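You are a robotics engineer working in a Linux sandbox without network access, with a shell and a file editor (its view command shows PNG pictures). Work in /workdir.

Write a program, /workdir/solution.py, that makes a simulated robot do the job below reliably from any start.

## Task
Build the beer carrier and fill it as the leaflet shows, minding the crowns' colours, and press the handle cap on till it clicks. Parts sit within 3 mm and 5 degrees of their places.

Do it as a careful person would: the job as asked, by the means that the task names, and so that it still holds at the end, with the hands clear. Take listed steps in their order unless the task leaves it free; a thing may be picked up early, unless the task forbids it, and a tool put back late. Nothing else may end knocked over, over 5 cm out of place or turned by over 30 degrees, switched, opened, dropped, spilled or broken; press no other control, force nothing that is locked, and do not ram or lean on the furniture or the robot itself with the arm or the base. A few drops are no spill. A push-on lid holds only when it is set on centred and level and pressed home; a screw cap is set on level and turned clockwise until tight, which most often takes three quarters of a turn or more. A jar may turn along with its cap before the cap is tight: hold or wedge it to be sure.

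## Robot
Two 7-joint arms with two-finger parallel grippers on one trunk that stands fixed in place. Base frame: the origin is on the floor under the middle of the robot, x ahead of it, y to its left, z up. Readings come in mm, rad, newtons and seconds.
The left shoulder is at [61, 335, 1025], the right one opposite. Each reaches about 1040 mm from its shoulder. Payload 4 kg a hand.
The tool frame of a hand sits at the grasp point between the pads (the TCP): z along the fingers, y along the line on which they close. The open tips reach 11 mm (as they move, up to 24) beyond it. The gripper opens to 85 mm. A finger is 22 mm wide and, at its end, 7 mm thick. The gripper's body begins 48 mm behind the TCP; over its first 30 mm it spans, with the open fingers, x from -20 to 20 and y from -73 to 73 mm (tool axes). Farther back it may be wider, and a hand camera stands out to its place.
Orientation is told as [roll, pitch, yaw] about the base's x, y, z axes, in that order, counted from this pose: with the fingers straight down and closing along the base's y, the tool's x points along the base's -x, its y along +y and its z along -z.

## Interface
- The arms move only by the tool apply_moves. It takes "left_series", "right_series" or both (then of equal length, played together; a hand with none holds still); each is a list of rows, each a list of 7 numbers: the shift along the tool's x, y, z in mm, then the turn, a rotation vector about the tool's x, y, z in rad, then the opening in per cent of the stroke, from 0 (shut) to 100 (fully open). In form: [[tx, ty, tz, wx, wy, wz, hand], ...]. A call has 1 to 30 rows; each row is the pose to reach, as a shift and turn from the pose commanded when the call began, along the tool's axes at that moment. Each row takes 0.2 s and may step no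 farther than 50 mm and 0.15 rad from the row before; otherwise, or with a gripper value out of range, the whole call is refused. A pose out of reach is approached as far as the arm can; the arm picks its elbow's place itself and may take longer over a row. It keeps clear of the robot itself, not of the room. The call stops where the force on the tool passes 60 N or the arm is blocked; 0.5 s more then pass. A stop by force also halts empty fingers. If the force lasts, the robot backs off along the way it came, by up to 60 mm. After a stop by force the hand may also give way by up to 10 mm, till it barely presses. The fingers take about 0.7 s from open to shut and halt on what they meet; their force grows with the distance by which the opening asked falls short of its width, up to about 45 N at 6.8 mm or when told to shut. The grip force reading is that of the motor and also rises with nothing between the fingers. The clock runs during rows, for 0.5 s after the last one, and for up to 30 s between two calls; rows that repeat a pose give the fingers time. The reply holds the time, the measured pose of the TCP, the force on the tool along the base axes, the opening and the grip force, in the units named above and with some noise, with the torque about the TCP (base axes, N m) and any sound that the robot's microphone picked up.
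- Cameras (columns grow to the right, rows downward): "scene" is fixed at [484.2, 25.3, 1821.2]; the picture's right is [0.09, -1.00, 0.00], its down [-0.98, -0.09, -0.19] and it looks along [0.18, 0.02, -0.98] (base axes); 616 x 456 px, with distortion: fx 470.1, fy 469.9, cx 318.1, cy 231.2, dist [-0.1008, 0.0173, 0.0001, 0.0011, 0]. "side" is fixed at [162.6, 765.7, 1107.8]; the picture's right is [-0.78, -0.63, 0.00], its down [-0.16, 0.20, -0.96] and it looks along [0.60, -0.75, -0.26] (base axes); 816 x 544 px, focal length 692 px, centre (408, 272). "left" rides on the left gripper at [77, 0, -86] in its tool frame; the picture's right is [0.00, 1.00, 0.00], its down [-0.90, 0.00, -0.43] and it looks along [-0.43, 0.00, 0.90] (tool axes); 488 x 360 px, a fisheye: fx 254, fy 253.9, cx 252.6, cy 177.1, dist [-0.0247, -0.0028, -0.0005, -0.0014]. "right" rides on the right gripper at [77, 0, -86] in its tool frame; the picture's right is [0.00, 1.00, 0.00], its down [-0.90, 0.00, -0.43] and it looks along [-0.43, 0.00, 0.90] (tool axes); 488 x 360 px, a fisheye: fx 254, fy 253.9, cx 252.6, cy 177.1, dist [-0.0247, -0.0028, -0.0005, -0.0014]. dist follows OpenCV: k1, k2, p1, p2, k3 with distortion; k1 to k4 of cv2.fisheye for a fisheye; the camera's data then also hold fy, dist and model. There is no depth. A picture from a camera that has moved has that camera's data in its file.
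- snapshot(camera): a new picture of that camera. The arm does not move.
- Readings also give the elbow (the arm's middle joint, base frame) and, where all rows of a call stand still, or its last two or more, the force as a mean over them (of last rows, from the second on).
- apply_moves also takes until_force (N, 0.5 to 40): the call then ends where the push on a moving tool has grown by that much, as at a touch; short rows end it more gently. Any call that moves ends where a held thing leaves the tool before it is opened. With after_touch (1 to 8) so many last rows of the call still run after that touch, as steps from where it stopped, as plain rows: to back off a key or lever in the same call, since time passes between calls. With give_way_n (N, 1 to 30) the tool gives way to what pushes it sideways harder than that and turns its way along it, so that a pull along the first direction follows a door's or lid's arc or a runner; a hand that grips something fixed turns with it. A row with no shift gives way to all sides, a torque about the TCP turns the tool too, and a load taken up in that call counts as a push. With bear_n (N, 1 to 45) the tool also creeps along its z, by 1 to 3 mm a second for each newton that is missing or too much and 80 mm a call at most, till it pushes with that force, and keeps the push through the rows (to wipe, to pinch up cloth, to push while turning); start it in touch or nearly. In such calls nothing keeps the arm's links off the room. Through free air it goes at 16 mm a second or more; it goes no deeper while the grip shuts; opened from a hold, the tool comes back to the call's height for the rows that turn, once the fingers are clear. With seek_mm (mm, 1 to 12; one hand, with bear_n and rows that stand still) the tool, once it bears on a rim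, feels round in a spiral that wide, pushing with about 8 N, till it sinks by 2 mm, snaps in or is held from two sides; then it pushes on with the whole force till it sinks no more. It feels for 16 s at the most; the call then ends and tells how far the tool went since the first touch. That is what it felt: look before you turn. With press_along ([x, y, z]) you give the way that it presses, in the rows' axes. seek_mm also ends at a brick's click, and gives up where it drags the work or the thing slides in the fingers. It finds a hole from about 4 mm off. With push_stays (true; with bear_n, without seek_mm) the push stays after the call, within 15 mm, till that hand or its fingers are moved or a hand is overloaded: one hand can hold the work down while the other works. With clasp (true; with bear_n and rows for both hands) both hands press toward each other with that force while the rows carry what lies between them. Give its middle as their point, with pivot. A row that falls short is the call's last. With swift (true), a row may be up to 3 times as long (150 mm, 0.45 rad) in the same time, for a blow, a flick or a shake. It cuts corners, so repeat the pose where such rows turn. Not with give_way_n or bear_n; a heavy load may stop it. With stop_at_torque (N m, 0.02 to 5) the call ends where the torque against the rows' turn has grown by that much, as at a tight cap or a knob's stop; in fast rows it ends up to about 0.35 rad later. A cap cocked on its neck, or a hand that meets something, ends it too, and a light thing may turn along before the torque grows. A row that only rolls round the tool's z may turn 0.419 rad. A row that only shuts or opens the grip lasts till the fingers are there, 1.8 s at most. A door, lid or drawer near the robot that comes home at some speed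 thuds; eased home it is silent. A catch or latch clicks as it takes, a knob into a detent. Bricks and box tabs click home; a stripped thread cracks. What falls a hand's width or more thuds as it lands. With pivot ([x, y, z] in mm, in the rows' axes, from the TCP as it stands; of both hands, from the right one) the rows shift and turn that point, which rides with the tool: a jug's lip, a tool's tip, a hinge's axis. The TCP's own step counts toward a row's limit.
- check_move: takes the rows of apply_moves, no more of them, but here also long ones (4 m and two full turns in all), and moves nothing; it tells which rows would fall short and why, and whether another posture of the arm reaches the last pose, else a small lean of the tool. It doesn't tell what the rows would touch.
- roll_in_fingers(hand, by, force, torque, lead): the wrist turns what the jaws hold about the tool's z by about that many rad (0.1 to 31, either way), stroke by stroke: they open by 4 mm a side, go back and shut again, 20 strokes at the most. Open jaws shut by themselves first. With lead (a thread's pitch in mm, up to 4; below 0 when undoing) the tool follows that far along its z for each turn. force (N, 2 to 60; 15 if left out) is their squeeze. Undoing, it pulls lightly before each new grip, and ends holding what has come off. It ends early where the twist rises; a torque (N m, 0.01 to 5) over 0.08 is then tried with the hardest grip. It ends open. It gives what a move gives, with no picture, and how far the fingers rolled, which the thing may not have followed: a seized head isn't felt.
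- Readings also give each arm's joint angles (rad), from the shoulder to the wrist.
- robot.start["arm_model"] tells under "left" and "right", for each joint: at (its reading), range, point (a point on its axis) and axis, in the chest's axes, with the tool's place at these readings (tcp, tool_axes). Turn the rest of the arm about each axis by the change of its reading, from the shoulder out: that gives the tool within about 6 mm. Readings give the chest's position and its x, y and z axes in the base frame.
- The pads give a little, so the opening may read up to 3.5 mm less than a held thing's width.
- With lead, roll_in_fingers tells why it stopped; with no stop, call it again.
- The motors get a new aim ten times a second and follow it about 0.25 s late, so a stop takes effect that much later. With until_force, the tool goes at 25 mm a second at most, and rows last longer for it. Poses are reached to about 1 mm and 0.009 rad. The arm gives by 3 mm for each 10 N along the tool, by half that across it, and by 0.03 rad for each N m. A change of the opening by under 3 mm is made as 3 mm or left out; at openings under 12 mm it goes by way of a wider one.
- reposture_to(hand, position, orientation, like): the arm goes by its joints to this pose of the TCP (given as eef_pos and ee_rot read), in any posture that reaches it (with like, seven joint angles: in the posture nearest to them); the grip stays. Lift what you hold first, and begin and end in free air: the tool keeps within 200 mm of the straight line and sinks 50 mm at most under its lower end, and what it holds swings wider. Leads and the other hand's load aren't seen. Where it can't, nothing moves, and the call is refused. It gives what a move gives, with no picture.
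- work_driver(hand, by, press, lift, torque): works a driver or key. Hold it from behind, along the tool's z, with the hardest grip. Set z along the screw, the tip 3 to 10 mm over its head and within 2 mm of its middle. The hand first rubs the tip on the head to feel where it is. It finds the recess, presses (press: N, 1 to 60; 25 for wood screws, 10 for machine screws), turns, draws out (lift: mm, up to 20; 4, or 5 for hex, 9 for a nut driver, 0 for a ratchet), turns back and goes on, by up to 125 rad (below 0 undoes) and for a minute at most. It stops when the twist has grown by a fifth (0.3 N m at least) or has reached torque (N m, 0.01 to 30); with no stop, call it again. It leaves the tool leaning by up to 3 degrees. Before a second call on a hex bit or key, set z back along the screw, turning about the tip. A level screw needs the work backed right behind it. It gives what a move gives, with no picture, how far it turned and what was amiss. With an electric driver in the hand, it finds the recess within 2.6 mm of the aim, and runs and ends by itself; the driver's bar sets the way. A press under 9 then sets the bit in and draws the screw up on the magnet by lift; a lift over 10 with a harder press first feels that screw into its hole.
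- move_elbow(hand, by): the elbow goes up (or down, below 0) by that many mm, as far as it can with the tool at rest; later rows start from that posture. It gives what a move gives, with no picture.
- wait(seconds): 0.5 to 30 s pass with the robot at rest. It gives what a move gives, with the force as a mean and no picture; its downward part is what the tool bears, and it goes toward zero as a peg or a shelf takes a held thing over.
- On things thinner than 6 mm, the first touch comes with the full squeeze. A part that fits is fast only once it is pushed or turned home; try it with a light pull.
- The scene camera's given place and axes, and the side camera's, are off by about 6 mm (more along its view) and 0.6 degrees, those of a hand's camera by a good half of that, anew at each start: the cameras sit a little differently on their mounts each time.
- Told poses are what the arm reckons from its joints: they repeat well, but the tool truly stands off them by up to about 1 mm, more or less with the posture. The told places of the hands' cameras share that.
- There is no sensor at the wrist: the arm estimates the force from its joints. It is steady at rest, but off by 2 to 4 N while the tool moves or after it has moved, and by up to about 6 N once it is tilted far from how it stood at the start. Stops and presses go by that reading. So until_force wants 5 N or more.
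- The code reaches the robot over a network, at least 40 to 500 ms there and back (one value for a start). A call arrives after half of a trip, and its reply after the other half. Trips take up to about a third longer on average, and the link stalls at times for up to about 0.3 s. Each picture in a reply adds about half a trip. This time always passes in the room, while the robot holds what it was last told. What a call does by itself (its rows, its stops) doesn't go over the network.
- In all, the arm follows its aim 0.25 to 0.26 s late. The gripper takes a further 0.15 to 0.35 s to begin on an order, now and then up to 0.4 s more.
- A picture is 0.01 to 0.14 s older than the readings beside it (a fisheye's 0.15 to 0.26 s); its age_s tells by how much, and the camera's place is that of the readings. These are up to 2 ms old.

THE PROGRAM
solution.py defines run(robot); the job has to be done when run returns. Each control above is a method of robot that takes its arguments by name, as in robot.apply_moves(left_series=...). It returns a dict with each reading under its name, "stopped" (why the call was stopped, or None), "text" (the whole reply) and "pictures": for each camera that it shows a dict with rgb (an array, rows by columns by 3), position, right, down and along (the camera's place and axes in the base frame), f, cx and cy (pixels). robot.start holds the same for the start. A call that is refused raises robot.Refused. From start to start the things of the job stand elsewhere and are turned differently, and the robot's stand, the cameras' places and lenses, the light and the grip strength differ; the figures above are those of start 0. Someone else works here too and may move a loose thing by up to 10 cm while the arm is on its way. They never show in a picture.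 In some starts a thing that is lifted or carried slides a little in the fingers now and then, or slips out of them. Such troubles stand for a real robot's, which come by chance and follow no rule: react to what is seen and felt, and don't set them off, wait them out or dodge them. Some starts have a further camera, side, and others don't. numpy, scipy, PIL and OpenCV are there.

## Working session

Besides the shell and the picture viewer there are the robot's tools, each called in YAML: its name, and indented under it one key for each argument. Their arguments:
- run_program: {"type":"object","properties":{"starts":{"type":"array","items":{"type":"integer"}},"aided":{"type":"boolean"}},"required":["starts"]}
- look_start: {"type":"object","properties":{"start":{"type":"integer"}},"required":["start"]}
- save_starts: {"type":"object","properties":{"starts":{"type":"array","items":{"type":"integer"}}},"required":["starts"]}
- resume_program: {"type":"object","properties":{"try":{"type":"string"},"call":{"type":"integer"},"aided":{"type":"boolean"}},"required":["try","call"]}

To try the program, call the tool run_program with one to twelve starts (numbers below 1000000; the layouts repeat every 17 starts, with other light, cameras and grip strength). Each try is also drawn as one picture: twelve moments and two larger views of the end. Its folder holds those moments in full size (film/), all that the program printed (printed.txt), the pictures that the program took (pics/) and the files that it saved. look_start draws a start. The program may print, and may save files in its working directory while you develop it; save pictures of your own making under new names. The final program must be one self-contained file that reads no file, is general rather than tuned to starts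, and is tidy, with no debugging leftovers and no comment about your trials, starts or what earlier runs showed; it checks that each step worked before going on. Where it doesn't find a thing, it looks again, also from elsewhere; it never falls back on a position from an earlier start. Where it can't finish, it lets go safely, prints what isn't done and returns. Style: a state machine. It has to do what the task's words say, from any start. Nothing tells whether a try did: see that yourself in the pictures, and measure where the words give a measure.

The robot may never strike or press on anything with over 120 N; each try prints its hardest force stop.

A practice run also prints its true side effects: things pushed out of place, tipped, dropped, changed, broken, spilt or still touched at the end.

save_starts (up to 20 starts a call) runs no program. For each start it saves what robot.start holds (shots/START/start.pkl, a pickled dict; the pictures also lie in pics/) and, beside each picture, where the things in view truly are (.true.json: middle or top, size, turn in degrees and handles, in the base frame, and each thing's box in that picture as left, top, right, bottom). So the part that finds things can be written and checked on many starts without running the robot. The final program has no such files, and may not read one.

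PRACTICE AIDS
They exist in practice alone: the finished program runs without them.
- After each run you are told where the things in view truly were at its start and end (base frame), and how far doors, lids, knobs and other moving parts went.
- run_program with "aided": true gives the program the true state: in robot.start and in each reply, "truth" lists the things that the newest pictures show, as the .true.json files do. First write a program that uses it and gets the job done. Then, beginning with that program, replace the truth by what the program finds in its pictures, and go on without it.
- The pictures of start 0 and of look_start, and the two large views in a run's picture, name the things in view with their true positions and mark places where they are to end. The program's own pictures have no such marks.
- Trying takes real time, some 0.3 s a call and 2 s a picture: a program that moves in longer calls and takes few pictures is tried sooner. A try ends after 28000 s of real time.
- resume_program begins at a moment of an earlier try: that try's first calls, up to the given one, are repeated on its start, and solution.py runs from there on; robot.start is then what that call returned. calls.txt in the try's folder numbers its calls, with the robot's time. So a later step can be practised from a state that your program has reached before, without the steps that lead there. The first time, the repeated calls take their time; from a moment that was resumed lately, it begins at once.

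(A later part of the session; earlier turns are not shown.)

```bash
cd /workdir; cat dev/p5_arms.py
```

```text
# ----------------------------------------------------------------------------
# Arms: kinematics, clearance and moves
# ----------------------------------------------------------------------------

class Trouble(Exception):
    """A step did not work as it should; it may be tried again."""


class Slipped(Trouble):
    """The thing in the hand has left it."""


class NoWay(Trouble):
    """An arm finds no clear way to where it is wanted."""


def euler_rotation(axis, angles):
    return Rotation.from_euler(axis, np.reshape(angles, (-1, 1))).as_matrix()


class Kinematics:
    """The seven-joint arm; every method takes many postures or poses at once."""

    def __init__(self, start, hand):
        model, chest = start["arm_model"][hand], np.array(start["chest position"])
        self.home, self.limits = np.array(model["at"]), np.array(model["range"])
        self.points, self.axes = np.array(model["point"]) + chest, unit(np.array(model["axis"]))
        self.tool = pose(np.array(model["tcp"]) + chest,
                         Rotation.from_matrix(np.array(model["tool_axes"]).T).as_matrix())
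        self.cross = np.cross(self.axes[:, None], np.eye(3)).transpose(0, 2, 1)
        tool, points, axes = (a[0] for a in self.forward(np.zeros((1, 7))))
        self.senses = np.sign(axes[:, 1] + axes[:, 2])
        self.shoulder, self.stretched = points[1], tool[:3, :3]
        self.upper, self.fore, self.hand = np.diff([points[1, 2], points[3, 2], points[5, 2], tool[2, 3]])

    def forward(self, postures):
        """Tool poses, and a point on each joint's axis with that axis."""
        count = len(postures)
        rotation, origin = np.tile(np.eye(3), (count, 1, 1)), np.zeros((count, 3))
        points, axes = np.empty((count, 7, 3)), np.empty((count, 7, 3))
        for i in range(7):
            points[:, i], axes[:, i] = rotation @ self.points[i] + origin, rotation @ self.axes[i]
            angle = (postures[:, i] - self.home[i])[:, None, None]
            k = self.cross[i]
            rotation = rotation @ (np.eye(3) + np.sin(angle) * k + (1 - np.cos(angle)) * (k @ k))
            origin = points[:, i] - rotation @ self.points[i]
        tools = np.tile(np.eye(4), (count, 1, 1))
        tools[:, :3, :3], tools[:, :3, 3] = rotation @ self.tool[:3, :3], rotation @ self.tool[:3, 3] + origin
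        return tools, points, axes

    def reach(self, postures, goal, rounds=3):
        """Move the joints as little as it takes to the goal, as the arm itself does; also tells success."""
        for done in range(rounds + 1):
            tools, points, axes = self.forward(postures)
            turns = Rotation.from_matrix(goal[:3, :3] @ tools[:, :3, :3].transpose(0, 2, 1)).as_rotvec()
            miss = np.c_[(goal[:3, 3] - tools[:, :3, 3]) / 300, turns]
            if done < rounds:
                slopes = np.concatenate([np.cross(axes, tools[:, None, :3, 3] - points) / 300, axes], 2)
                gram = slopes.transpose(0, 2, 1) @ slopes + 2e-4 * np.eye(6)
                postures = postures + (slopes @ np.linalg.solve(gram, miss[..., None]))[..., 0]
        inside = ((postures > self.limits[:, 0] + 0.06) & (postures < self.limits[:, 1] - 0.06)).all(1)
        return postures, inside & (np.linalg.norm(miss, axis=1) < 0.004)

    def spans(self, goal):
        """Whether the wrist lies within the arm's span for this tool pose."""
        return 200 < np.linalg.norm(goal[:3, 3] - self.hand * goal[:3, 2] - self.shoulder) < self.upper + self.fore - 14

    def postures(self, goal):
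        """Postures for a tool pose with the elbow on the upper side, the easiest first, and their strain."""
        if not self.spans(goal):
            return np.zeros((0, 7)), np.zeros(0)
        wrist = goal[:3, 3] - self.hand * goal[:3, 2]
        span = np.linalg.norm(wrist - self.shoulder)
        way = (wrist - self.shoulder) / span
        along = (span ** 2 + self.upper ** 2 - self.fore ** 2) / (2 * span)
        above = unit(UP - way[2] * way)
        swivel = np.radians([0, 15, -15, 30, -30, 45, -45, 65, -65])
        upper = along * way + math.sqrt(self.upper ** 2 - along ** 2) * (
            np.cos(swivel)[:, None] * above + np.sin(swivel)[:, None] * np.cross(way, above))
        q = np.zeros((len(swivel), 7))
        ahead = np.where(upper @ (way * [1, 1, 0]) < 0, -1, 1)
        q[:, 0] = np.arctan2(ahead * upper[:, 1], ahead * upper[:, 0])
        q[:, 1] = ahead * np.arccos(upper[:, 2] / self.upper)
        frame = euler_rotation("z", q[:, 0]) @ euler_rotation("y", q[:, 1])
        fore = np.einsum("nij,ni->nj", frame, (span * way - upper) / self.fore)
        q[:, 2], q[:, 3] = np.arctan2(fore[:, 1], fore[:, 0]), np.arccos(np.clip(fore[:, 2], -1, 1))
        frame = frame @ euler_rotation("z", q[:, 2]) @ euler_rotation("y", q[:, 3])
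        rest = frame.transpose(0, 2, 1) @ goal[:3, :3] @ self.stretched.T
        q[:, 4] = np.arctan2(rest[:, 1, 2], rest[:, 0, 2])
        q[:, 5] = np.arccos(np.clip(rest[:, 2, 2], -1, 1))
        q[:, 6] = np.arctan2(rest[:, 2, 1], -rest[:, 2, 0])
        q = np.vstack([q, q * [1, 1, 1, 1, 1, -1, 1] + [0, 0, 0, 0, np.pi, 0, np.pi]])
        q, reached = self.reach(wrap(q * self.senses, 2 * np.pi), goal)
        room = np.minimum(q - self.limits[:, 0], self.limits[:, 1] - q)
        strain = (np.tile(swivel, 2) ** 2 + 0.08 * q[:, 4] ** 2 + 0.3 * q[:, 2] ** 2
                  + 8 * (np.maximum(0.45 - room, 0) ** 2).sum(1)
                  + 10 * (np.maximum([0.7, 0.4] - np.abs(q[:, [3, 5]]), 0) ** 2).sum(1))
        order = [i for i in np.argsort(strain) if reached[i]]
        return q[order], strain[order]


def between(a, b, share):
    return a @ nudge(offset(a, b) * share)


def stations(poses, step):
    """Poses along the straight ways through the given ones, without the first."""
    found = []
    for a, b in zip(poses, poses[1:]):
        way = offset(a, b)
        turn_step = np.clip(step / 150, 0.02, 0.12)
        count = max(1, math.ceil(np.linalg.norm(way[:3]) / step), math.ceil(np.linalg.norm(way[3:]) / turn_step))
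        found += [a @ nudge(way * (i + 1) / count) for i in range(count)]
    return found


def placed(balls, poses):
    """The balls (rows of centre and radius) at each of the poses."""
    poses = np.asarray(poses)
    centres = balls[:, :3] @ poses[:, :3, :3].transpose(0, 2, 1) + poses[:, None, :3, 3]
    return np.c_[centres.reshape(-1, 3), np.tile(balls[:, 3], len(poses))]


def crowding(things, balls):
    """The least gap between things and balls (rows of centre and radius), told up to 30 mm."""
    return min([thing.clearance(balls) for thing in things] + [30.0])


class Arm:
    """One arm of the rig with its hand, and what that holds."""

    def __init__(self, rig, name, side):
        self.rig, self.name, self.side = rig, name, side
        self.kinematics = Kinematics(rig.reading, name)
        self.opening = min(100.0, self.gap / 0.85)
        self.aim = self.tool
        self.hand = Thing(name + " hand", gripper_solid(round(self.gap)), self.tool)
        self.mount = Mount(View(rig.reading["pictures"][name]), self.tool)
        self.held, self.width = None, 0.0

    @property
    def tool(self):
        axes = Rotation.from_euler("xyz", self.rig.reading[self.name + "_ee_rot"]).as_matrix() @ TOOL_AT_REST
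        return pose(self.rig.reading[self.name + "_eef_pos"], axes)

    @property
    def posture(self):
        return np.array(self.rig.reading[self.name + "_joint angles"], float)

    @property
    def gap(self):
        return self.rig.reading[self.name + "_finger_gap"]

    @property
    def force(self):
        return np.array(self.rig.reading[self.name + "_wrist_force"], float)

    @property
    def other(self):
        return self.rig.left if self is self.rig.right else self.rig.right

    # -- clearance --

    def balls(self, postures, gap=None, tools=None):
        """Balls that cover the hand and the arm in each posture."""
        reckoned, joints, _ = self.kinematics.forward(postures)
        tools = reckoned if tools is None else tools
        balls = [placed(gripper_balls(round(self.gap if gap is None else gap)), tools)]
        shares = np.linspace(0, 1, 9)[:, None, None]
        for a, b in ((5, 3), (3, 1)):
            centres = joints[:, a] * (1 - shares) + joints[:, b] * shares
            radii = np.broadcast_to(np.where(shares == 0, 66.0, 56.0), centres.shape[:2] + (1,))
            balls.append(np.concatenate([centres, radii], 2).reshape(-1, 4))
        return np.vstack(balls)

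    def obstacles(self, spare=()):
        carried = self.hand.family
        return [thing for thing in self.rig.things if thing not in carried and thing not in spare]

    def apart(self, balls):
        """The least gap between the balls and the other arm, less a margin."""
        theirs = self.other.balls(self.other.posture[None])
        theirs = np.vstack([theirs[theirs[:, 3] > 12], placed(FINGER_HULL, [self.other.tool])])
        near = ((balls[:, :3] > theirs[:, :3].min(0) - 160) & (balls[:, :3] < theirs[:, :3].max(0) + 160)).all(1)
        if not near.any():
            return 30.0
        return (cdist(balls[near, :3], theirs[:, :3]) - balls[near, 3:] - theirs[:, 3]).min() - 10

    def clearance(self, postures):
        """The least gap that the arm and its load leave in these postures, even if that slides down a little."""
        balls = self.balls(postures)
        if self.held is not None:
            tools = self.kinematics.forward(postures)[0] @ inverse(self.tool)
            load = placed(self.held.solid.skin, tools @ self.held.pose)
            balls = np.vstack([balls, load, load - (0, 0, 18, 0)])
        return min(crowding(self.obstacles(), balls), self.apart(balls))

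    def follow(self, posture, tools):
        """The postures that take the tool through the poses by small steps; None if it can't."""
        path = [posture[None]]
        for tool in tools[1:]:
            following, reached = self.kinematics.reach(path[-1], tool, 2)
            if not reached[0] or np.abs(following - path[-1]).max() > 0.3:
                return None
            path.append(following)
        return np.vstack(path)

    def options(self, ways, gap=None, spare=(), margin=2.0, alone=False, near=None):
        """Yield cost, index and first posture of each way (a cost and poses to pass) that is clear, best first."""
        things, near = self.obstacles(spare), self.posture if near is None else near
        hand = gripper_balls(round(self.gap if gap is None else gap))
        ranked, paths = [], {}
        for index, (cost, poses) in enumerate(ways):
            if all(self.kinematics.spans(t) for t in poses):
                paths[index] = np.array([poses[0]] + stations(poses, 12.0))
                room = crowding(things, placed(hand, paths[index]))
                if room >= margin:
                    cost += 1.5 / (room - margin + 1)
                    ranked += [(cost + strain + 0.25 * np.abs(posture - near).max(), index, posture)
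                               for posture, strain in zip(*self.kinematics.postures(poses[0]))]
        for cost, index, posture in sorted(ranked, key=lambda entry: entry[0]):
            postures = self.follow(posture, paths[index])
            if postures is not None:
                balls = self.balls(postures, gap, paths[index])
                if crowding(things, balls) >= margin and (alone or self.apart(balls) >= margin):
                    yield cost, index, posture

    def route(self, goal, margin=12.0, wide=False):
        """Postures that lead to the goal posture by moves of the joints, or None."""
        ends = [self.posture, goal]
        levels = [min(margin, self.clearance(q[None]) - 1.5) for q in ends]
        if self.passable(*ends, *levels, margin):
            return goal[None]
        vias = itertools.chain(self.detours(*ends), self.scatter(*ends) if wide else ())
        nodes = np.array(ends + [q for q in vias if self.clearance(q[None]) > margin])
        places = self.kinematics.forward(nodes)[0][:, :3, 3]
        lengths = cdist(nodes, nodes, "chebyshev") + cdist(places, places) / 500 + 0.35
        lengths += (self.held is not None) * np.clip((TABLE_FRONT + 30 - places[:, 0]) / 60, 0, 1.5)
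        lengths[0, 1] = np.inf
        checked = set()
        for _ in range(1200 if wide else 300):
            total, before = dijkstra(lengths, indices=0, return_predecessors=True)
            if not np.isfinite(total[1]):
                break
            chain = [1]
            while chain[0] != 0:
                chain.insert(0, before[chain[0]])
            for a, b in sorted(zip(chain, chain[1:]), key=min):
                first, last = (levels[i] if i < 2 else margin for i in (a, b))
                if (a, b) not in checked and not self.passable(nodes[a], nodes[b], first, last, margin):
                    lengths[a, b] = np.inf
                    break
                checked.add((a, b))
            else:
                return nodes[chain[1:]]
        return None

    def scatter(self, first, last):
        """Postures strewn round the way between two others, with the hand slanted much as it is at the ends."""
        chance = np.random.default_rng(0)
        ends = self.kinematics.forward(np.array([first, last]))[0]
        for share in np.linspace(-0.3, 1.3, 90).clip(0, 1):
            like = first + share * (last - first)
            via = self.kinematics.forward(like[None])[0][0]
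            lean = np.cross(via[:3, :3] @ between(*ends, share)[2, :3], UP)
            via[:3, :3] = Rotation.from_rotvec(lean + chance.normal(0, (0.06, 0.06, 0.25))).as_matrix() @ via[:3, :3]
            via[:3, 3] = between(*ends, share)[:3, 3] + chance.uniform((-200, -90, -60), (60, 90, 220)) * chance.uniform(0.3, 1.2)
            postures, strain = self.kinematics.postures(via)
            if len(postures):
                yield postures[(np.abs(postures - like).sum(1) + 0.3 * strain).argmin()]

    def detours(self, first, last):
        """Postures above, behind and between two others."""
        ends = self.kinematics.forward(np.array([first, last]))[0]
        vias = []
        for like, end in zip((first, last), ends):
            vias += [(like, shift(x, 0, z) @ end) for x, z in (
                (0, 50), (0, 115), (-20, 165), (-60, 60), (-60, 190), (-150, 240), (-140, 10), (-130, -140))]
            vias += [(like, end @ shift(z=-70)), (like, shift(z=70) @ end @ shift(z=-120))]
        for share in (0.25, 0.5, 0.75):
            like = first + share * (last - first)
            middle = self.kinematics.forward(like[None])[0][0]
            middle[:3, 3] = between(*ends, share)[:3, 3]
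            if self.held is not None:
                lean = np.cross(middle[:3, :3] @ between(*ends, share)[2, :3], UP)
                middle[:3, :3] = Rotation.from_rotvec(lean).as_matrix() @ middle[:3, :3]
            vias += [(like, shift(x, 0, z) @ middle) for x, z in ((0, 30), (-60, 120), (-150, 200), (-170, 0), (-150, -90))]
        for like, via in vias:
            postures, strain = self.kinematics.postures(via)
            if len(postures):
                yield postures[(np.abs(postures - like).sum(1) + 0.3 * strain).argmin()]

    def passable(self, a, b, first, last, margin):
        """Whether the joints may go straight from a to b; near the ends smaller gaps will do."""
        coarse = self.kinematics.forward(a + np.linspace(0, 1, 9)[:, None] * (b - a))[0]
        places = coarse[:, :3, 3]
        straight = places[0] + np.linspace(0, 1, 9)[:, None] * (places[-1] - places[0])
        if np.linalg.norm(places - straight, axis=1).max() > 150 or places[:, 2].min() < straight[:, 2].min() - 35:
            return False
        if self.held is not None:
            ups = (coarse @ self.held.seat)[:, :3, :3].transpose(0, 2, 1) @ UP
            swing = np.arccos(np.clip(ups @ ups[[0, -1]].T, -1, 1))
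            if swing.sum(1).max() > swing[0, 1] + 0.45:
                return False
        length = np.linalg.norm(np.diff(places, axis=0), axis=1).sum() + 120 * np.abs(b - a).max()
        shares = np.linspace(0, 1, int(length / 14) + 3)
        path = a + shares[:, None] * (b - a)
        zones = np.where(shares * length < 45, 0, np.where((1 - shares) * length < 45, 2, 1))
        return all(self.clearance(path[zones == zone]) >= least
                   for zone, least in ((1, margin), (0, min(first, last)), (2, last)) if (zones == zone).any())

    # -- moves --

    def travel(self, ways, gap=None, spare=(), margin=2.0, thorough=True):
        """Go to the beginning of the best of the ways that is clear; returns its index."""
        options = list(itertools.islice(self.options(ways, gap, spare, margin), 8))
        for wide in (False, True) if thorough else (False,):
            for _, index, posture in options[:4] if wide else options:
                chain = self.route(posture, wide=wide)
                if chain is not None:
                    goals = list(self.kinematics.forward(chain)[0][:-1]) + [ways[index][1][0]]
                    if all(self.swing(goal, like) for goal, like in zip(goals, chain)):
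                        return index
        raise NoWay(f"the {self.name} arm finds no clear way")

    def swing(self, goal, like, halvings=3):
        """Go by the joints to a pose, in smaller parts if the robot refuses the whole; tells whether it went."""
        angles = Rotation.from_matrix(goal[:3, :3] @ TOOL_AT_REST).as_euler("xyz")
        try:
            self.rig.call("reposture_to", hand=self.name, position=goal[:3, 3].tolist(),
                          orientation=angles.tolist(), like=like.tolist())
        except self.rig.robot.Refused:
            middle = (self.posture + like) / 2
            return (halvings > 0 and self.swing(self.kinematics.forward(middle[None])[0][0], middle, halvings - 1)
                    and self.swing(goal, like, halvings - 1))
        arrived = np.linalg.norm(self.tool[:3, 3] - goal[:3, 3]) < 4 and not self.rig.reading["stopped"]
        self.aim = goal if arrived else self.tool
        self.check_hold()
        if not arrived:
            self.line(shift(z=25) @ self.aim, step=5, until_force=20)
            raise Trouble(f"the {self.name} arm was stopped on its way")
        return True

    def rows(self, poses):
        return {self.name + "_series": [offset(self.aim, t).tolist() + [self.opening] for t in poses]}

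    def line(self, *goals, step=20.0, **guard):
        """Move straight through the poses, by step mm a row; tells whether the move ran to its end."""
        ahead = stations([self.aim, *goals], step)
        while ahead:
            poses, ahead = ahead[:30], ahead[30:]
            stopped = self.rig.call("apply_moves", **self.rows(poses), **guard)["stopped"]
            self.aim = self.got_to(poses) if stopped else poses[-1]
            self.check_hold()
            if stopped:
                return False
        return True

    def got_to(self, poses):
        """The pose commanded after a stop: on the way, as far along as the tool got."""
        way = np.array([self.aim] + stations([self.aim, *poses], 0.1))
        misses = np.linalg.norm(way[:, :3, 3] - self.tool[:3, 3], axis=1)
        return way[misses.argmin()] if misses.min() < 4 else self.tool

    def open_to(self, gap):
        if abs(gap - 0.85 * self.opening) > 0.5 or abs(gap - self.gap) > 3:
            self.opening = min(100.0, gap / 0.85)
            self.rig.call("apply_moves", **self.rows([self.aim] * 2))

    def check_hold(self):
        if self.held is not None and self.gap < self.width - 4.0:
            thing, self.held = self.held, None
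            thing.rest_on(None, thing.pose, LOOSE)
            raise Slipped(f"the {thing.name} slipped out of the {self.name} hand")


class Rig:
    """The robot, its newest readings and the things that are known to be round it."""

    def __init__(self, robot):
        self.robot, self.reading = robot, robot.start
        self.arms = self.left, self.right = Arm(self, "left", 1), Arm(self, "right", -1)
        self.things = []
        self.at_rest, self.snaps = True, 0

    def call(self, control, **arguments):
        self.reading = getattr(self.robot, control)(**arguments)
        self.at_rest = control == "wait"
        self.snaps += any(line.startswith("heard") and ("snap" in line or "click" in line)
                          for line in self.reading["text"].splitlines())
        for arm in self.arms:
            arm.hand.solid = gripper_solid(round(arm.gap))
            arm.hand.move_to(arm.tool)
        return self.reading

    def together(self, goals):
        """Move both hands a short way at once."""
        rows = {}
        for arm, goal in goals.items():
            rows.update(arm.rows([between(arm.aim, goal, share) for share in (0.5, 1.0, 1.0)]))
        stopped = self.call("apply_moves", **rows)["stopped"]
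        for arm, goal in goals.items():
            arm.aim = arm.tool if stopped else goal

    def rest(self):
        if not self.at_rest:
            self.call("wait", seconds=0.5)

    def view(self, arm):
        self.rest()
        picture = self.robot.snapshot(camera=arm.name)["pictures"][arm.name]
        view = View(picture, arm.mount)
        view.hands = [Thing(each.hand.name, each.hand.solid, each.tool) for each in self.arms]
        return view
```

```bash
cd /workdir; cat dev/p6_kit.py dev/p7_scene.py
```

```text
# ----------------------------------------------------------------------------
# How the parts are handled, and the leaflet's steps
# ----------------------------------------------------------------------------

Grip = collections.namedtuple("Grip", "cost tool width")
Kind = collections.namedtuple("Kind", "name solid symmetries grips slack lift play engaged")

HALF_TURNS = [np.eye(4), turn("z", 180)]
SPINS = [turn("z", degrees) for degrees in range(0, 360, 20)]
ROLLS = [turn("x", degrees) for degrees in range(0, 360, 12)]


def tip_reach(tilt):
    """How far the fingertips' leading corner lies ahead of the TCP, measured level."""
    return 22 * math.sin(math.radians(tilt)) + 11 * math.cos(math.radians(tilt))


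def top_grips(places, height, tilts, best, width):
    return [Grip(abs(tilt - best) / 30 + 0.2 * i, hand_pose((x, 0, height), 0, tilt), width)
            for i, x in enumerate(places) for tilt in tilts]


def peg_grips():
    """Beside a panel a peg is held by its narrow sides, leaning away; elsewhere its faces will do."""
    leaning = [Grip((tilt - 4) / 30, hand_pose((0, tip_reach(tilt) - 2.5, 46.5), 90, -tilt), 22) for tilt in (28, 34, 40)]
    return leaning + top_grips((0,), 49, (0, 15, 30, 45), 30, 12)


# Of each kind: how much wider the fingers open (slack), how far it is lifted off its tray, how it can be out of
# its seat (play), and from how far above that seat it can only go home (engaged).
BOARD_HANDLING = (16, 75, (0.7, 0.5, 3, 0.01, 0.02, 0.004), 25)
FLOORS = Kind("floor", FLOOR, HALF_TURNS, [
    Grip(abs(tilt) / 40, hand_pose((x, 117 + 0.2 * abs(tilt), 31), azimuth, tilt), 30)
    for x in (TENON_X, -TENON_X) for azimuth, tilt in ((-90, 5), (-90, 20), (-90, 35), (90, -10), (90, -30))], 20, 0, LOOSE, 0)
PANELS = Kind("end panel", PANEL, HALF_TURNS, top_grips((0,), 232, (12, 20, 28, 36), 20, 9),
              13, 45, (0.5, 3, 0.5, 0.02, 0.003, 0.015), 0)
RAILS = Kind("side rail", RAIL, HALF_TURNS, top_grips((0, -12), 54, (5, 15, 25), 15, 6), *BOARD_HANDLING)
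CROSS_DIVIDERS = Kind("cross divider", CROSS_DIVIDER, HALF_TURNS, top_grips((-30, -36), 56, (15, 25, 35), 25, 6), *BOARD_HANDLING)
LONG_DIVIDERS = Kind("long divider", LONG_DIVIDER, HALF_TURNS, top_grips((0, -9), 54, (0, 10, 18), 10, 6), *BOARD_HANDLING)
PEGS = Kind("peg", PEG, HALF_TURNS, peg_grips(), 11, 60, (0.6, 0.6, 3, 0.015, 0.015, 0.015), 13)
BOTTLES = Kind("bottle", BOTTLE, SPINS, top_grips((0,), 167, (0, 12, 24, 36), 12, 28), 22, 35, (2, 2, 2, 0.005, 0.005, 0.001), 30)
HANDLES = Kind("handle", HANDLE, ROLLS, [
    Grip(abs(tilt - 10) / 30, hand_pose((-3 - tip_reach(tilt), 0, 9), 0, tilt), 30) for tilt in (0, 10, 20, 30)],
    14, 45, (3, 0.5, 0.5, 0.001, 0.003, 0.003), 0)
CAPS = Kind("cap", CAP, SPINS, top_grips((0,), 27, (0, 12), 0, 30), 16, 45, (0.7, 0.7, 3, 0.015, 0.015, 0.001), 0)


class Part(Thing):
    """A thing that the hands move."""

    def __init__(self, kind, anchor=None, seat=np.eye(4), play=LOOSE):
        super().__init__(kind.name, kind.solid)
        self.kind, self.colour = kind, None
        self.pose = self.rest_on(anchor, seat, play).expected

    def relabel(self, symmetry):
        """Describe the same body by axes that are turned by one of its symmetries."""
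        self.pose, self.seat, self.pivot = self.pose @ symmetry, self.seat @ symmetry, inverse(symmetry) @ self.pivot

    def slips(self):
        """Poses into which the held part may have slid down, or swung round the pads under its weight."""
        pads = self.anchor.pose @ shift(z=8)
        lever = apply(self.pose, self.solid.box.mean(0)) - pads[:3, 3]
        hang = math.degrees(math.atan2(np.cross(UP, lever) @ pads[:3, 1], -lever[2]))
        swings = np.sign(hang) * np.arange(0, abs(hang) + 0.1, 7) if np.linalg.norm(lever) > 25 else [0]
        return [shift(z=-drop) @ pads @ turn("y", swing) @ inverse(pads) @ self.pose
                for drop in (0, 7, 14, 21, 28) for swing in swings]


class Step:
    """One part's way into its seat, as poses in the floor's frame; at some of them (looks) its hold is measured.

    A step without looks only stands the part aside, for a later step that has it as its source."""

    def __init__(self, name, kind, hands, seat, *leads, looks=(1,), colour=None, source=None):
        self.name, self.kind, self.hands, self.looks, self.colour = name, kind, hands, looks, colour
        self.way, self.source = [lead @ seat for lead in leads] + [seat], source
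        self.part = None

    @property
    def seat(self):
        return self.way[-1]

    @property
    def aside(self):
        return not self.looks

    def shortfall(self, place):
        """How far the foot of a part at this place has yet to go along the last stretch of the way."""
        foot = self.kind.solid.box * (1, 0, 0) * (self.kind is not PANELS)
        return ((apply(place, foot) - apply(self.seat, foot)) @ unit((self.way[-2] - self.seat)[:3, 3])).max()


def leaflet_steps():
    """The leaflet's steps; before them two pegs go to the left, where the panels will not be in their way."""
    left, right = ("left",), ("right",)
    ends, sides = (("right", -1), ("left", 1)), (("far", 1), ("near", -1))
    crowns = {"far": ("yellow", "black", "red"), "near": ("red", "black", "yellow")}
    ready = {(side, "left"): Step(f"peg for the {side} left hole", PEGS, left + right, spot, shift(z=35), looks=())
             for side, spot in (("far", shift(148, 120)), ("near", upright((165, 15, 0), 15)))}
    steps = list(ready.values())
    steps += [Step(f"{end} end panel", PANELS, left, shift(0, y * PANEL_Y), *(shift(0, 42 * y, z) for z in (42, 14, 1)))
              for end, y in ends]
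    steps += [Step(f"{side} {end} peg", PEGS, (end,), shift(x * TENON_X, y * PEG_Y, 5),
                   shift(0, 12 * y, 52), shift(0, 4 * y, 27), shift(z=23), source=ready.get((side, end)))
              for end, y in ends for side, x in sides]
    steps += [Step(f"{side} side rail", RAILS, left, upright((x * RAIL_X, 0, BOARD_Z), 90), shift(z=95), shift(z=68))
              for side, x in sides]
    steps += [Step(f"{end} cross divider", CROSS_DIVIDERS, left, shift(0, y * CROSS_Y, BOARD_Z), shift(z=95), shift(z=68))
              for end, y in ends]
    steps += [Step("long divider", LONG_DIVIDERS, left, upright((0, 0, BOARD_Z), 90),
                   *(shift(x, 0, z) @ turn("z", yaw) for x, z, yaw in ((-75, 98, 20), (-75, 72, 20), (0, 70, 20), (0, 68, 0))),
                   looks=(1, 2))]
    steps += [Step(f"{colour} bottle of the {side} row", BOTTLES, right, shift(x * RAIL_X / 2, y, FLOOR_TOP),
                   shift(x=-110 - x * RAIL_X / 2, y=-0.15 * y, z=98), shift(z=86), looks=(0, 1), colour=colour)
              for side, x in sides for colour, y in zip(crowns[side], (65.9, 0, -65.9))]
    steps += [Step("handle", HANDLES, left, upright((0, PANEL_Y + 4.6, HANDLE_Z), -90), shift(y=243), looks=(0,))]
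    steps += [Step("handle cap", CAPS, right, shift(0, -PANEL_Y - 7.3, HANDLE_Z) @ turn("x", 90), shift(y=-30), looks=(0,))]
    return steps
# ----------------------------------------------------------------------------
# The scene: where the things are, as the hand cameras tell
# ----------------------------------------------------------------------------

IN_HOLDER = (1.5, 0.4, 0.3, 0.005, 0.002, 0.004)
STANDING = (3.0, 3.0, 0.3, 0.002, 0.002, 0.05)
IN_HAND = (1.5, 0.25, 1.5, 0.005, 0.025, 0.005)
FITTED = (0.35, 0.35, 0.25, 0.004, 0.002, 0.003)
SURE, PLAIN = 0.55, 0.92


class Lost(Trouble):
    """A thing is not where it was."""

    def __init__(self, thing):
        super().__init__(f"the {thing.name} is not where it was")
        self.thing = thing


class Memory:
    """Where some things were at a moment."""

    def __init__(self, things):
        self.places = [(thing, thing.pose, thing.seat) for thing in things]

    def restore(self):
        for thing, place, seat in self.places:
            thing.pose, thing.seat = place, seat


class Scene:
    """The kit on its rack and mat, and the carrier as it grows on its floor."""

    def __init__(self, rig):
        self.rig = rig
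        self.table, self.leaflet = Thing("table", TABLE), Thing("leaflet", LEAFLET, shift(890, 20, TABLE_Z))
        self.floor, self.rack, self.mat = Part(FLOORS), Thing("rack", RACK), Thing("mat", MAT)
        boards = (PANELS, PANELS, RAILS, RAILS, LONG_DIVIDERS, CROSS_DIVIDERS, CROSS_DIVIDERS)
        self.parts = [Part(kind, self.rack, shift(0, y, TRAY_TOP), IN_HOLDER) for kind, y in zip(boards, RACK_ROWS)]
        self.parts += [Part(PEGS, self.mat, shift(PEG_COLUMN, y, TRAY_TOP), IN_HOLDER) for y in PEG_ROWS]
        self.parts += [Part(BOTTLES, self.mat, shift(x, y, TRAY_TOP), STANDING) for x in (20.5, 108.5) for y in (89.3, -0.8, -91)]
        self.parts += [Part(HANDLES, self.mat, upright((-129, 100.3, 29.5), -90), (2, 1, 1, 0.001, 0.005, 0.005)),
                       Part(CAPS, self.mat, shift(-69, -106, TRAY_TOP), STANDING)]
        self.things = [self.floor, self.rack, self.mat] + self.parts
        self.view_play = MOUNT_PLAY
        rig.things = [self.table, Thing("things not yet seen", Solid([block(550, 1250, -600, 640, 700, 1005)]))]

    def match(self, views, things):
        return agreement(views, things, self.things)[0]

    def settle(self, views, bases):
        """Fit the bases with their riders to the nearest edges in the views."""
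        for view in views:
            view.pose = view.mounted
        refine(views, [thing for base in bases for thing in base.family], self.things, self.view_play)
        for base in bases:
            base.seat = base.pose if base.anchor is None else inverse(base.anchor.pose) @ base.pose

    def fit(self, views, bases, reaches, trust=1.0):
        """Fit each base where it is thought to be, or elsewhere if it fits so much better there as to outweigh the doubt."""
        for base in bases:
            expected, hints, base.hints = base.pose, base.hints, []
            base.put(expected)
            self.settle(views, [base])
            if self.match(views, base.family) < PLAIN:
                trials = [(support(views, base.family, self.things), Memory(base.family))]
                starts = [(expected, reach, min(reach, 13)) for reach in reaches] + [(hint, 4.5, 6) for hint in hints]
                for doubt, place in self.guesses(views, base, starts):
                    base.put(place)
                    self.settle(views, [base])
                    trials.append((support(views, base.family, self.things) - trust * doubt, Memory(base.family)))
                max(trials, key=lambda trial: trial[0])[1].restore()
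        self.settle(views, bases)

    def guesses(self, views, base, starts):
        """The likeliest poses with their doubts, sought from starts that are given by pose, reach and doubt."""
        for view in views:
            view.pose = view.mounted
        lever = np.clip(0.3 * np.linalg.norm(np.diff(base.solid.box, axis=0)), 30, 140)
        spans = (base.play >= np.repeat((1.0, 0.02), 3)) / np.repeat((1.0, lever), 3)
        found = []
        for start, reach, doubt in starts:
            base.put(start)
            for place in search(views, base, self.things, reach * spans, 2 if reach > 5 else 1):
                base.put(place)
                found.append((support(views, base.family, self.things) - doubt, doubt, place))
        return [guess[1:] for guess in sorted(found, key=lambda guess: -guess[0])[:3 if base.riders else 6]]

    def follow(self, views, *bases, trust=1.0):
        """Bring the bases up to date from the views; raises Lost for one that these don't bear out."""
        before = Memory([thing for base in bases for thing in base.family])
        self.fit(views, bases, (3.0, 7.0, 16.0), trust)
        for base in bases:
            if self.match(views, base.family) < SURE:
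                before.restore()
                raise Lost(base)

    def find(self, view, base, stances, corners):
        """Search a rectangle of the table for a thing with its riders; tells whether it is there."""
        before, results = base.pose, []
        base.rest_on(None, before, LOOSE)
        for place in sweep([view], base, stances, corners, keep=4):
            base.put(place)
            self.fit([view], [base], (7.0,))
            results.append((self.match([view], base.family), base.pose))
        share, place = max(results, key=lambda result: result[0])
        base.put(place if share > 0.65 else before)
        if share > 0.65:
            self.fit([view], [base], (2.0,))
        return share > 0.65

    def calibrate(self, views, things):
        """Fit how the cameras sit on the hands along with the things, starting from the views as they lie."""
        refine(views, things, self.things, VIEW_PLAY, calibrating=True)

    def adopt(self, views):
        """Fit the cameras' mounts and all things for good, and expect the things as they are seen."""
        self.view_play = VIEW_PLAY
        self.fit(views, [self.rack, self.mat], (10.0,))
        self.calibrate(views, self.things)
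        for thing in self.things:
            thing.seat = thing.pose if thing.anchor is None else level(inverse(thing.anchor.pose) @ thing.pose, thing.seat)

    def crown_colour(self, views, bottle):
        """Read from the top or the skirt of the crown, in the view where glare pales it least."""
        top = np.c_[np.vstack([circle(8, corners=8), circle(3, corners=4)]), np.full(12, 170.5)]
        skirt = np.c_[circle(14.8, corners=24), np.full(24, 166.0)]
        colours = []
        for view, (points, normals) in itertools.product(views, ((top, UP), (skirt, unit(skirt * (1, 1, 0))))):
            points, eye = apply(bottle.pose, points), view.pose[:3, 3]
            pixels = view.project(points)
            seen = view.shows(pixels) & ((unit(eye - points) * (normals @ bottle.pose[:3, :3].T)).sum(1) > 0.4)
            seen &= ~np.any([thing.blocks(points, eye) for thing in view.hands + self.things], 0)
            if seen.sum() >= 4:
                colours.append(np.median(view.colours(pixels[None])[0][seen], 0))
        if not colours:
            return None
        red, green, blue = max(colours, key=lambda colour: colour[0] - colour[2])
        if red - blue < 60:
            return "black"
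        return "yellow" if green - blue > 0.45 * (red - blue) else "red"


def level(place, like):
    """The pose at the height and slant of another."""
    return upright((*place[:2, 3], like[2, 3]), heading(place @ inverse(like))) @ pose(rotation=like[:3, :3])
```

```bash
cd /workdir; sed -n 1,330p dev/p8_job.py
```

```text
# ----------------------------------------------------------------------------
# The job as a state machine
# ----------------------------------------------------------------------------

Plan = collections.namedtuple("Plan", "cost arm part grip step margin")
MOST_TRIES, LEEWAY = 8, 3.2


class State(enum.Enum):
    """Each state is carried out by the job's method of that name, which returns the next state."""

    SURVEY = "survey"
    SET_FLOOR = "set_floor"
    CALIBRATE = "calibrate"
    READ_CROWNS = "read_crowns"
    CHOOSE = "choose"
    FETCH = "fetch"
    CARRY = "carry"
    ALIGN = "align"
    SLIDE_ON = "slide_on"
    LOWER = "lower"
    THREAD = "thread"
    PRESS_CAP = "press_cap"
    PUSH_CAP = "push_cap"
    RELEASE = "release"
    CHECK = "check"
    REGRIP = "regrip"
    BACK_OUT = "back_out"
    SEARCH = "search"
    FINISH = "finish"
    INSPECT = "inspect"
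    GIVE_UP = "give_up"
    END = "end"


class Job:
    def __init__(self, robot):
        self.rig = Rig(robot)
        self.scene = Scene(self.rig)
        self.steps = leaflet_steps()
        self.state = State.SURVEY
        self.plan = self.pressing = self.lost = None
        self.origin = self.grip = self.felt = None
        self.proofs = []
        self.calibrated = self.crowns_read = False
        self.tries = 0

    def run(self):
        while self.state is not State.END:
            self.advance()

    def advance(self):
        try:
            self.state = getattr(self, self.state.value)()
        except Trouble as trouble:
            self.state = self.recover(trouble)

    def recover(self, trouble):
        following = self.resume()
        if isinstance(trouble, Slipped) or self.state in (State.FINISH, State.PRESS_CAP, State.PUSH_CAP, State.INSPECT):
            following = State.GIVE_UP
        elif isinstance(trouble, Lost) and trouble.thing.anchor not in (arm.hand for arm in self.rig.arms):
            self.lost, following = trouble.thing, State.SEARCH
        elif self.state in (State.SURVEY, State.SET_FLOOR, State.SEARCH, State.CHECK, State.REGRIP):
            following = self.state
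        elif self.state in (State.ALIGN, State.SLIDE_ON, State.LOWER, State.THREAD):
            following = State.BACK_OUT
        return self.note(trouble, following)

    def note(self, remark, following):
        print(f"{self.state.value}: {remark}")
        self.tries += 1
        return following if self.tries < MOST_TRIES else State.GIVE_UP

    def resume(self):
        """The state with which the job goes on."""
        if not self.calibrated:
            return State.CALIBRATE
        if not self.crowns_read:
            return State.READ_CROWNS
        return State.CARRY if self.plan and self.arm.held is self.part and self.step.part is None else State.CHOOSE

    # -- getting about --

    def bring(self, arm, ways, gap=None, spare=(), margin=2.0):
        """Take the arm to the beginning of the best way, the other arm making room if need be."""
        best = next(arm.options(ways, gap, spare, margin, alone=True), None)
        if best is None:
            raise NoWay(f"the {arm.name} arm can't get there")
        try:
            arm.travel([ways[best[1]]], gap, spare, margin, thorough=False)
            return best[1]
        except NoWay:
            if not self.busy(arm.other):
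                self.park(arm.other)
            return arm.travel(ways, gap, spare, margin)

    def busy(self, arm):
        """Whether the arm holds a part in its seat."""
        return any(step.part is arm.held is not None and not step.aside for step in self.steps)

    def park(self, arm):
        self.stop_pressing(arm)
        slants = [arm.tool] if arm.held else [hand_pose((0, 0, 0), *slant) for slant in ((0, 20), (90, 0), (-90, 0), (180, -10))]
        arm.travel([(cost, [pose((x, arm.side * y, 1100), slant[:3, :3])])
                    for cost, x, y in ((0, 370, 430), (1, 470, 470), (1, 560, 500)) for slant in slants], margin=12)

    def viewpoints(self, target, distance, azimuth, tilt):
        return [(abs(aside) / 25 + abs(slant) / 25 + further / 100,
                 [looking(target, distance + further, azimuth + aside, min(tilt + slant, 85))])
                for aside in (0, -15, 15, -30, 30) for slant in (0, -15, 15) for further in (0, 50, 110)]

    def look(self, arm, target, distance, azimuth, tilt):
        self.stop_pressing(arm)
        self.bring(arm, self.viewpoints(target, distance, azimuth, tilt), margin=12)
        return self.rig.view(arm)

    def press_floor(self, arm):
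        """Hold the floor down with the shut fingertips."""
        if self.pressing is None:
            floor = self.scene.floor
            arm.open_to(0)
            touches = [(abs(tilt - 55) / 30 + abs(azimuth) / 40,
                        floor.pose @ hand_pose((-10, 0, FLOOR_TOP + tip_reach(90 - tilt)), azimuth, tilt))
                       for tilt in (55, 65, 45) for azimuth in (0, 15, -15)]
            ways = [(cost, [shift(z=25) @ touch, shift(z=3) @ touch]) for cost, touch in touches]
            above = ways[arm.travel(ways, spare=[floor])][1][0]
            self.scene.follow([self.rig.view(arm)], floor)
            self.pressing = arm
            arm.line(shift(z=-19) @ above, until_force=15)
            arm.line(shift(z=-30) @ above, step=2)
            if arm.tool[2, 3] < above[2, 3] - 28:
                raise Lost(floor)

    def stop_pressing(self, arm):
        if self.pressing is arm:
            self.pressing = None
            arm.line(shift(z=30) @ arm.aim)

    # -- finding the kit --

    def overview(self, arm):
        """A picture from well above everything, from another place at each try."""
        self.stop_pressing(arm)
        again = self.tries % 3
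        place = (480 - 25 * again, arm.side * (190 + 45 * again), 1045 + 25 * again)
        self.bring(arm, [(0, [hand_pose(place, -8 * again * arm.side, 42)])], margin=10)
        return self.rig.view(arm)

    def survey(self):
        scene = self.scene
        left, right = [self.overview(arm) for arm in self.rig.arms]
        for view in (left, right):
            view.mount.read_fingers(view)
            view.pose = view.mounted
        for base, views, yaws, corners in (
                (scene.rack, [left], range(-16, 17, 4), ((580, 220), (840, 460))),
                (scene.mat, [right], range(-16, 17, 4), ((580, -400), (840, -160))),
                (scene.floor, [left, right], range(-45, 46, 5), ((560, -100), (820, 160)))):
            if not any(scene.find(view, base, [upright((0, 0, TABLE_Z), yaw) for yaw in yaws], corners) for view in views):
                raise Trouble(f"the {base.name} is not in sight")
        scene.settle([left], [scene.rack])
        scene.settle([right], [scene.mat])
        scene.calibrate([left, right], scene.rack.family + scene.mat.family)
        self.rig.things = [scene.table, scene.leaflet] + scene.things
        return State.SET_FLOOR

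    def search(self):
        """Look for a thing that somebody has moved."""
        scene, thing = self.scene, self.lost
        middle = thing.pose[:2, 3]
        stances = [shift(z=thing.pose[2, 3]) @ turn("z", yaw) @ pose(rotation=thing.pose[:3, :3]) for yaw in range(-45, 46, 5)]
        for arm in sorted(self.rig.arms, key=lambda arm: -arm.side * middle[1]):
            if arm.held is None and scene.find(self.overview(arm), thing, stances, (middle - 125, middle + 125)):
                break
        else:
            raise Trouble(f"the {thing.name} is not in sight")
        astray = offset(self.bench(), scene.floor.pose)
        if not scene.floor.riders and (np.linalg.norm(astray[:2]) > 6 or abs(astray[5]) > 0.06):
            return State.SET_FLOOR
        return self.resume()

    def bench(self):
        """Where both arms reach the carrier best: between rack and mat, level with their near parts."""
        left, right = apply(self.scene.rack.pose, (-100, -135, 0)), apply(self.scene.mat.pose, (-104, 135, 0))
        return shift(right[0], (left[1] + right[1]) / 2 - 5, TABLE_Z)

    def set_floor(self):
        floor, bench = self.scene.floor, self.bench()
        ways = [(grip.cost, [floor.pose @ end @ grip.tool @ shift(z=-55), floor.pose @ end @ grip.tool, bench @ end @ grip.tool,
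                             bench @ end @ grip.tool @ shift(z=-55)]) for end in HALF_TURNS for grip in FLOORS.grips]
        for arm in self.rig.arms:
            if arm.held is not None:
                self.park(arm)
        choices = [(best[0], best[1], arm) for arm in self.rig.arms if arm.held is None
                   for best in itertools.islice(arm.options(ways, 50, [floor], 3.0, alone=True), 1)]
        if not choices:
            raise NoWay("no tenon of the floor can be gripped")
        _, index, arm = min(choices, key=lambda choice: choice[0])
        grip = inverse(floor.pose) @ ways[index][1][1]
        arm.open_to(50)
        self.bring(arm, [ways[index]], spare=[floor])
        self.scene.follow([self.rig.view(arm)], floor)
        self.close_on(arm, floor.pose @ grip, 30)
        arm.line(bench @ grip, step=8, until_force=25)
        floor.put(level(arm.tool @ inverse(grip), bench))
        arm.open_to(50)
        arm.line(arm.aim @ shift(z=-55))
        self.scene.follow([self.rig.view(arm)], floor)
        return self.resume()

    def calibrate(self):
        scene, views = self.scene, []
        middle = apply(scene.floor.pose, (20, 0, FLOOR_TOP))
        for arm, tray in ((self.rig.right, scene.mat), (self.rig.left, scene.rack)):
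            arm.open_to(85)
            for target, distance, azimuth, tilt in (
                    (middle, 230, 90 * arm.side, -25), (middle, 250, 50 * arm.side, 35), (middle, 220, 0, 72),
                    (middle, 240, -60 * arm.side, 50), ((middle + 2 * tray.pose[:3, 3]) / 3 + (30, 0, 30), 400, 0, 45)):
                views.append(self.look(arm, target, distance, azimuth, tilt))
                arm.mount.read_fingers(views[-1])
                before = scene.floor.pose
                scene.follow(views[-1:], scene.floor)
                if len(views) > 1 and np.linalg.norm((scene.floor.pose - before)[:3, 3]) > 12:
                    raise Lost(scene.floor)
                for view in views[:-1]:
                    view.pose = scene.floor.pose @ inverse(before) @ view.pose
                scene.calibrate(views, [scene.floor])
        scene.adopt(views)
        self.calibrated, self.tries = True, 0
        return State.READ_CROWNS

    def read_crowns(self):
        scene, views = self.scene, []
        bottles = [part for part in scene.parts if part.kind is BOTTLES]
        for azimuth, tilt in ((-30, 35), (0, 50), (30, 35), (-70, 20)):
            views.append(self.look(self.rig.right, apply(scene.mat.pose, (64, 0, 170)), 260, azimuth, tilt))
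            scene.follow(views[-1:], scene.mat)
            for bottle in bottles:
                bottle.colour = scene.crown_colour(views, bottle)
            if collections.Counter(bottle.colour for bottle in bottles) == {"yellow": 2, "black": 2, "red": 2}:
                self.crowns_read = True
                return State.CHOOSE
        raise Trouble("the crowns' colours are not clear")

    # -- one part after the other --

    @property
    def arm(self):
        return self.plan.arm

    @property
    def part(self):
        return self.plan.part

    @property
    def step(self):
        return self.plan.step

    def ways_in(self, step, hold):
        """The hand's ways to the step's seat and back out, one for each symmetry of the part."""
        ways = []
        for symmetry in step.kind.symmetries:
            poses = [self.scene.floor.pose @ place @ symmetry @ inverse(hold) for place in step.way]
            ways.append((0, poses + [poses[-1] @ shift(z=-45)]))
        return ways

    def ways_from(self, part, grip):
        """The hand's ways to the part and up with it, one for each of its symmetries."""
        grasps = [part.pose @ symmetry @ grip.tool for symmetry in part.kind.symmetries]
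        return [(0, [grasp @ shift(z=-50), grasp, shift(z=part.kind.lift) @ grasp]) for grasp in grasps]

    def plan_for(self, step, parts, margin):
        """The best arm, part and grip that serve both for taking the part and for putting it in."""
        plans = []
        for arm, grip in itertools.product([arm for arm in self.rig.arms if arm.name in step.hands], step.kind.grips):
            gap = grip.width + step.kind.slack
            for part in parts:
                for cost, _, posture in itertools.islice(arm.options(self.ways_from(part, grip), gap, [part], margin, True), 1):
                    rest = arm.options(self.ways_in(step, inverse(grip.tool)), gap, [part], margin, True, posture)
                    plans += [Plan(grip.cost + cost + more, arm, part, grip, step, margin)
                              for more, _, _ in itertools.islice(rest, 1)]
        return min(plans, key=lambda plan: plan.cost, default=None)

    def plan_regrip(self, step, parts, margin):
        """A plan that stands a part on the table behind the carrier, from where it can be taken as the step needs."""
        for y, yaw in itertools.product((0, -35, 35), (90, 65, 115)):
            stop = Step(f"{step.name}, stood on the table", step.kind, ("left", "right"), upright((140, y, 0), yaw),
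                        shift(z=35), looks=())
            stand_in = Part(step.kind, None, self.scene.floor.pose @ stop.seat)
            plan = self.plan_for(step, [stand_in], margin) and self.plan_for(stop, parts, margin)
            if plan:
                return plan
        return None

    def hemmed_in(self, part):
        """Whether the right hand can't take the part with the grip that puts it in."""
        grip = part.kind.grips[0]
        return not any(self.rig.right.options(self.ways_from(part, grip), grip.width + part.kind.slack, [part], 2.5, True))

    def choose(self):
        step = next((step for step in self.steps if step.part is None), None)
        if step is None:
            return State.FINISH
        used = [each.part for each in self.steps]
        parts = [step.source.part] if step.source else [
            part for part in self.scene.parts if part.kind is step.kind and part.colour == step.colour and part not in used]
        if step.aside:
            parts = [part for part in parts if self.hemmed_in(part)] or parts
        for margin in (2.5, 0.5, -1.0):
            self.plan = self.plan_for(step, parts, margin) or step.kind is PEGS and self.plan_regrip(step, parts, margin)
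            if self.plan:
                return State.FETCH
        raise NoWay(f"there is no way to fit the {step.name}")

    def close_on(self, arm, grasp, width):
        """Go in round a thing and shut the fingers on it."""
        if not arm.line(grasp @ shift(z=-40), grasp, step=6, until_force=12):
            arm.line(arm.aim @ shift(z=-40))
            raise Trouble("the fingers met something on their way in")
        gap = arm.gap
        arm.open_to(0)
        if abs(arm.gap - width) > 3.5:
            arm.open_to(gap)
            arm.line(arm.aim @ shift(z=-40))
            raise Trouble("the fingers did not shut on what they should")

    def take(self, grasp):
        arm, part = self.arm, self.part
        self.close_on(arm, grasp, self.plan.grip.width)
```

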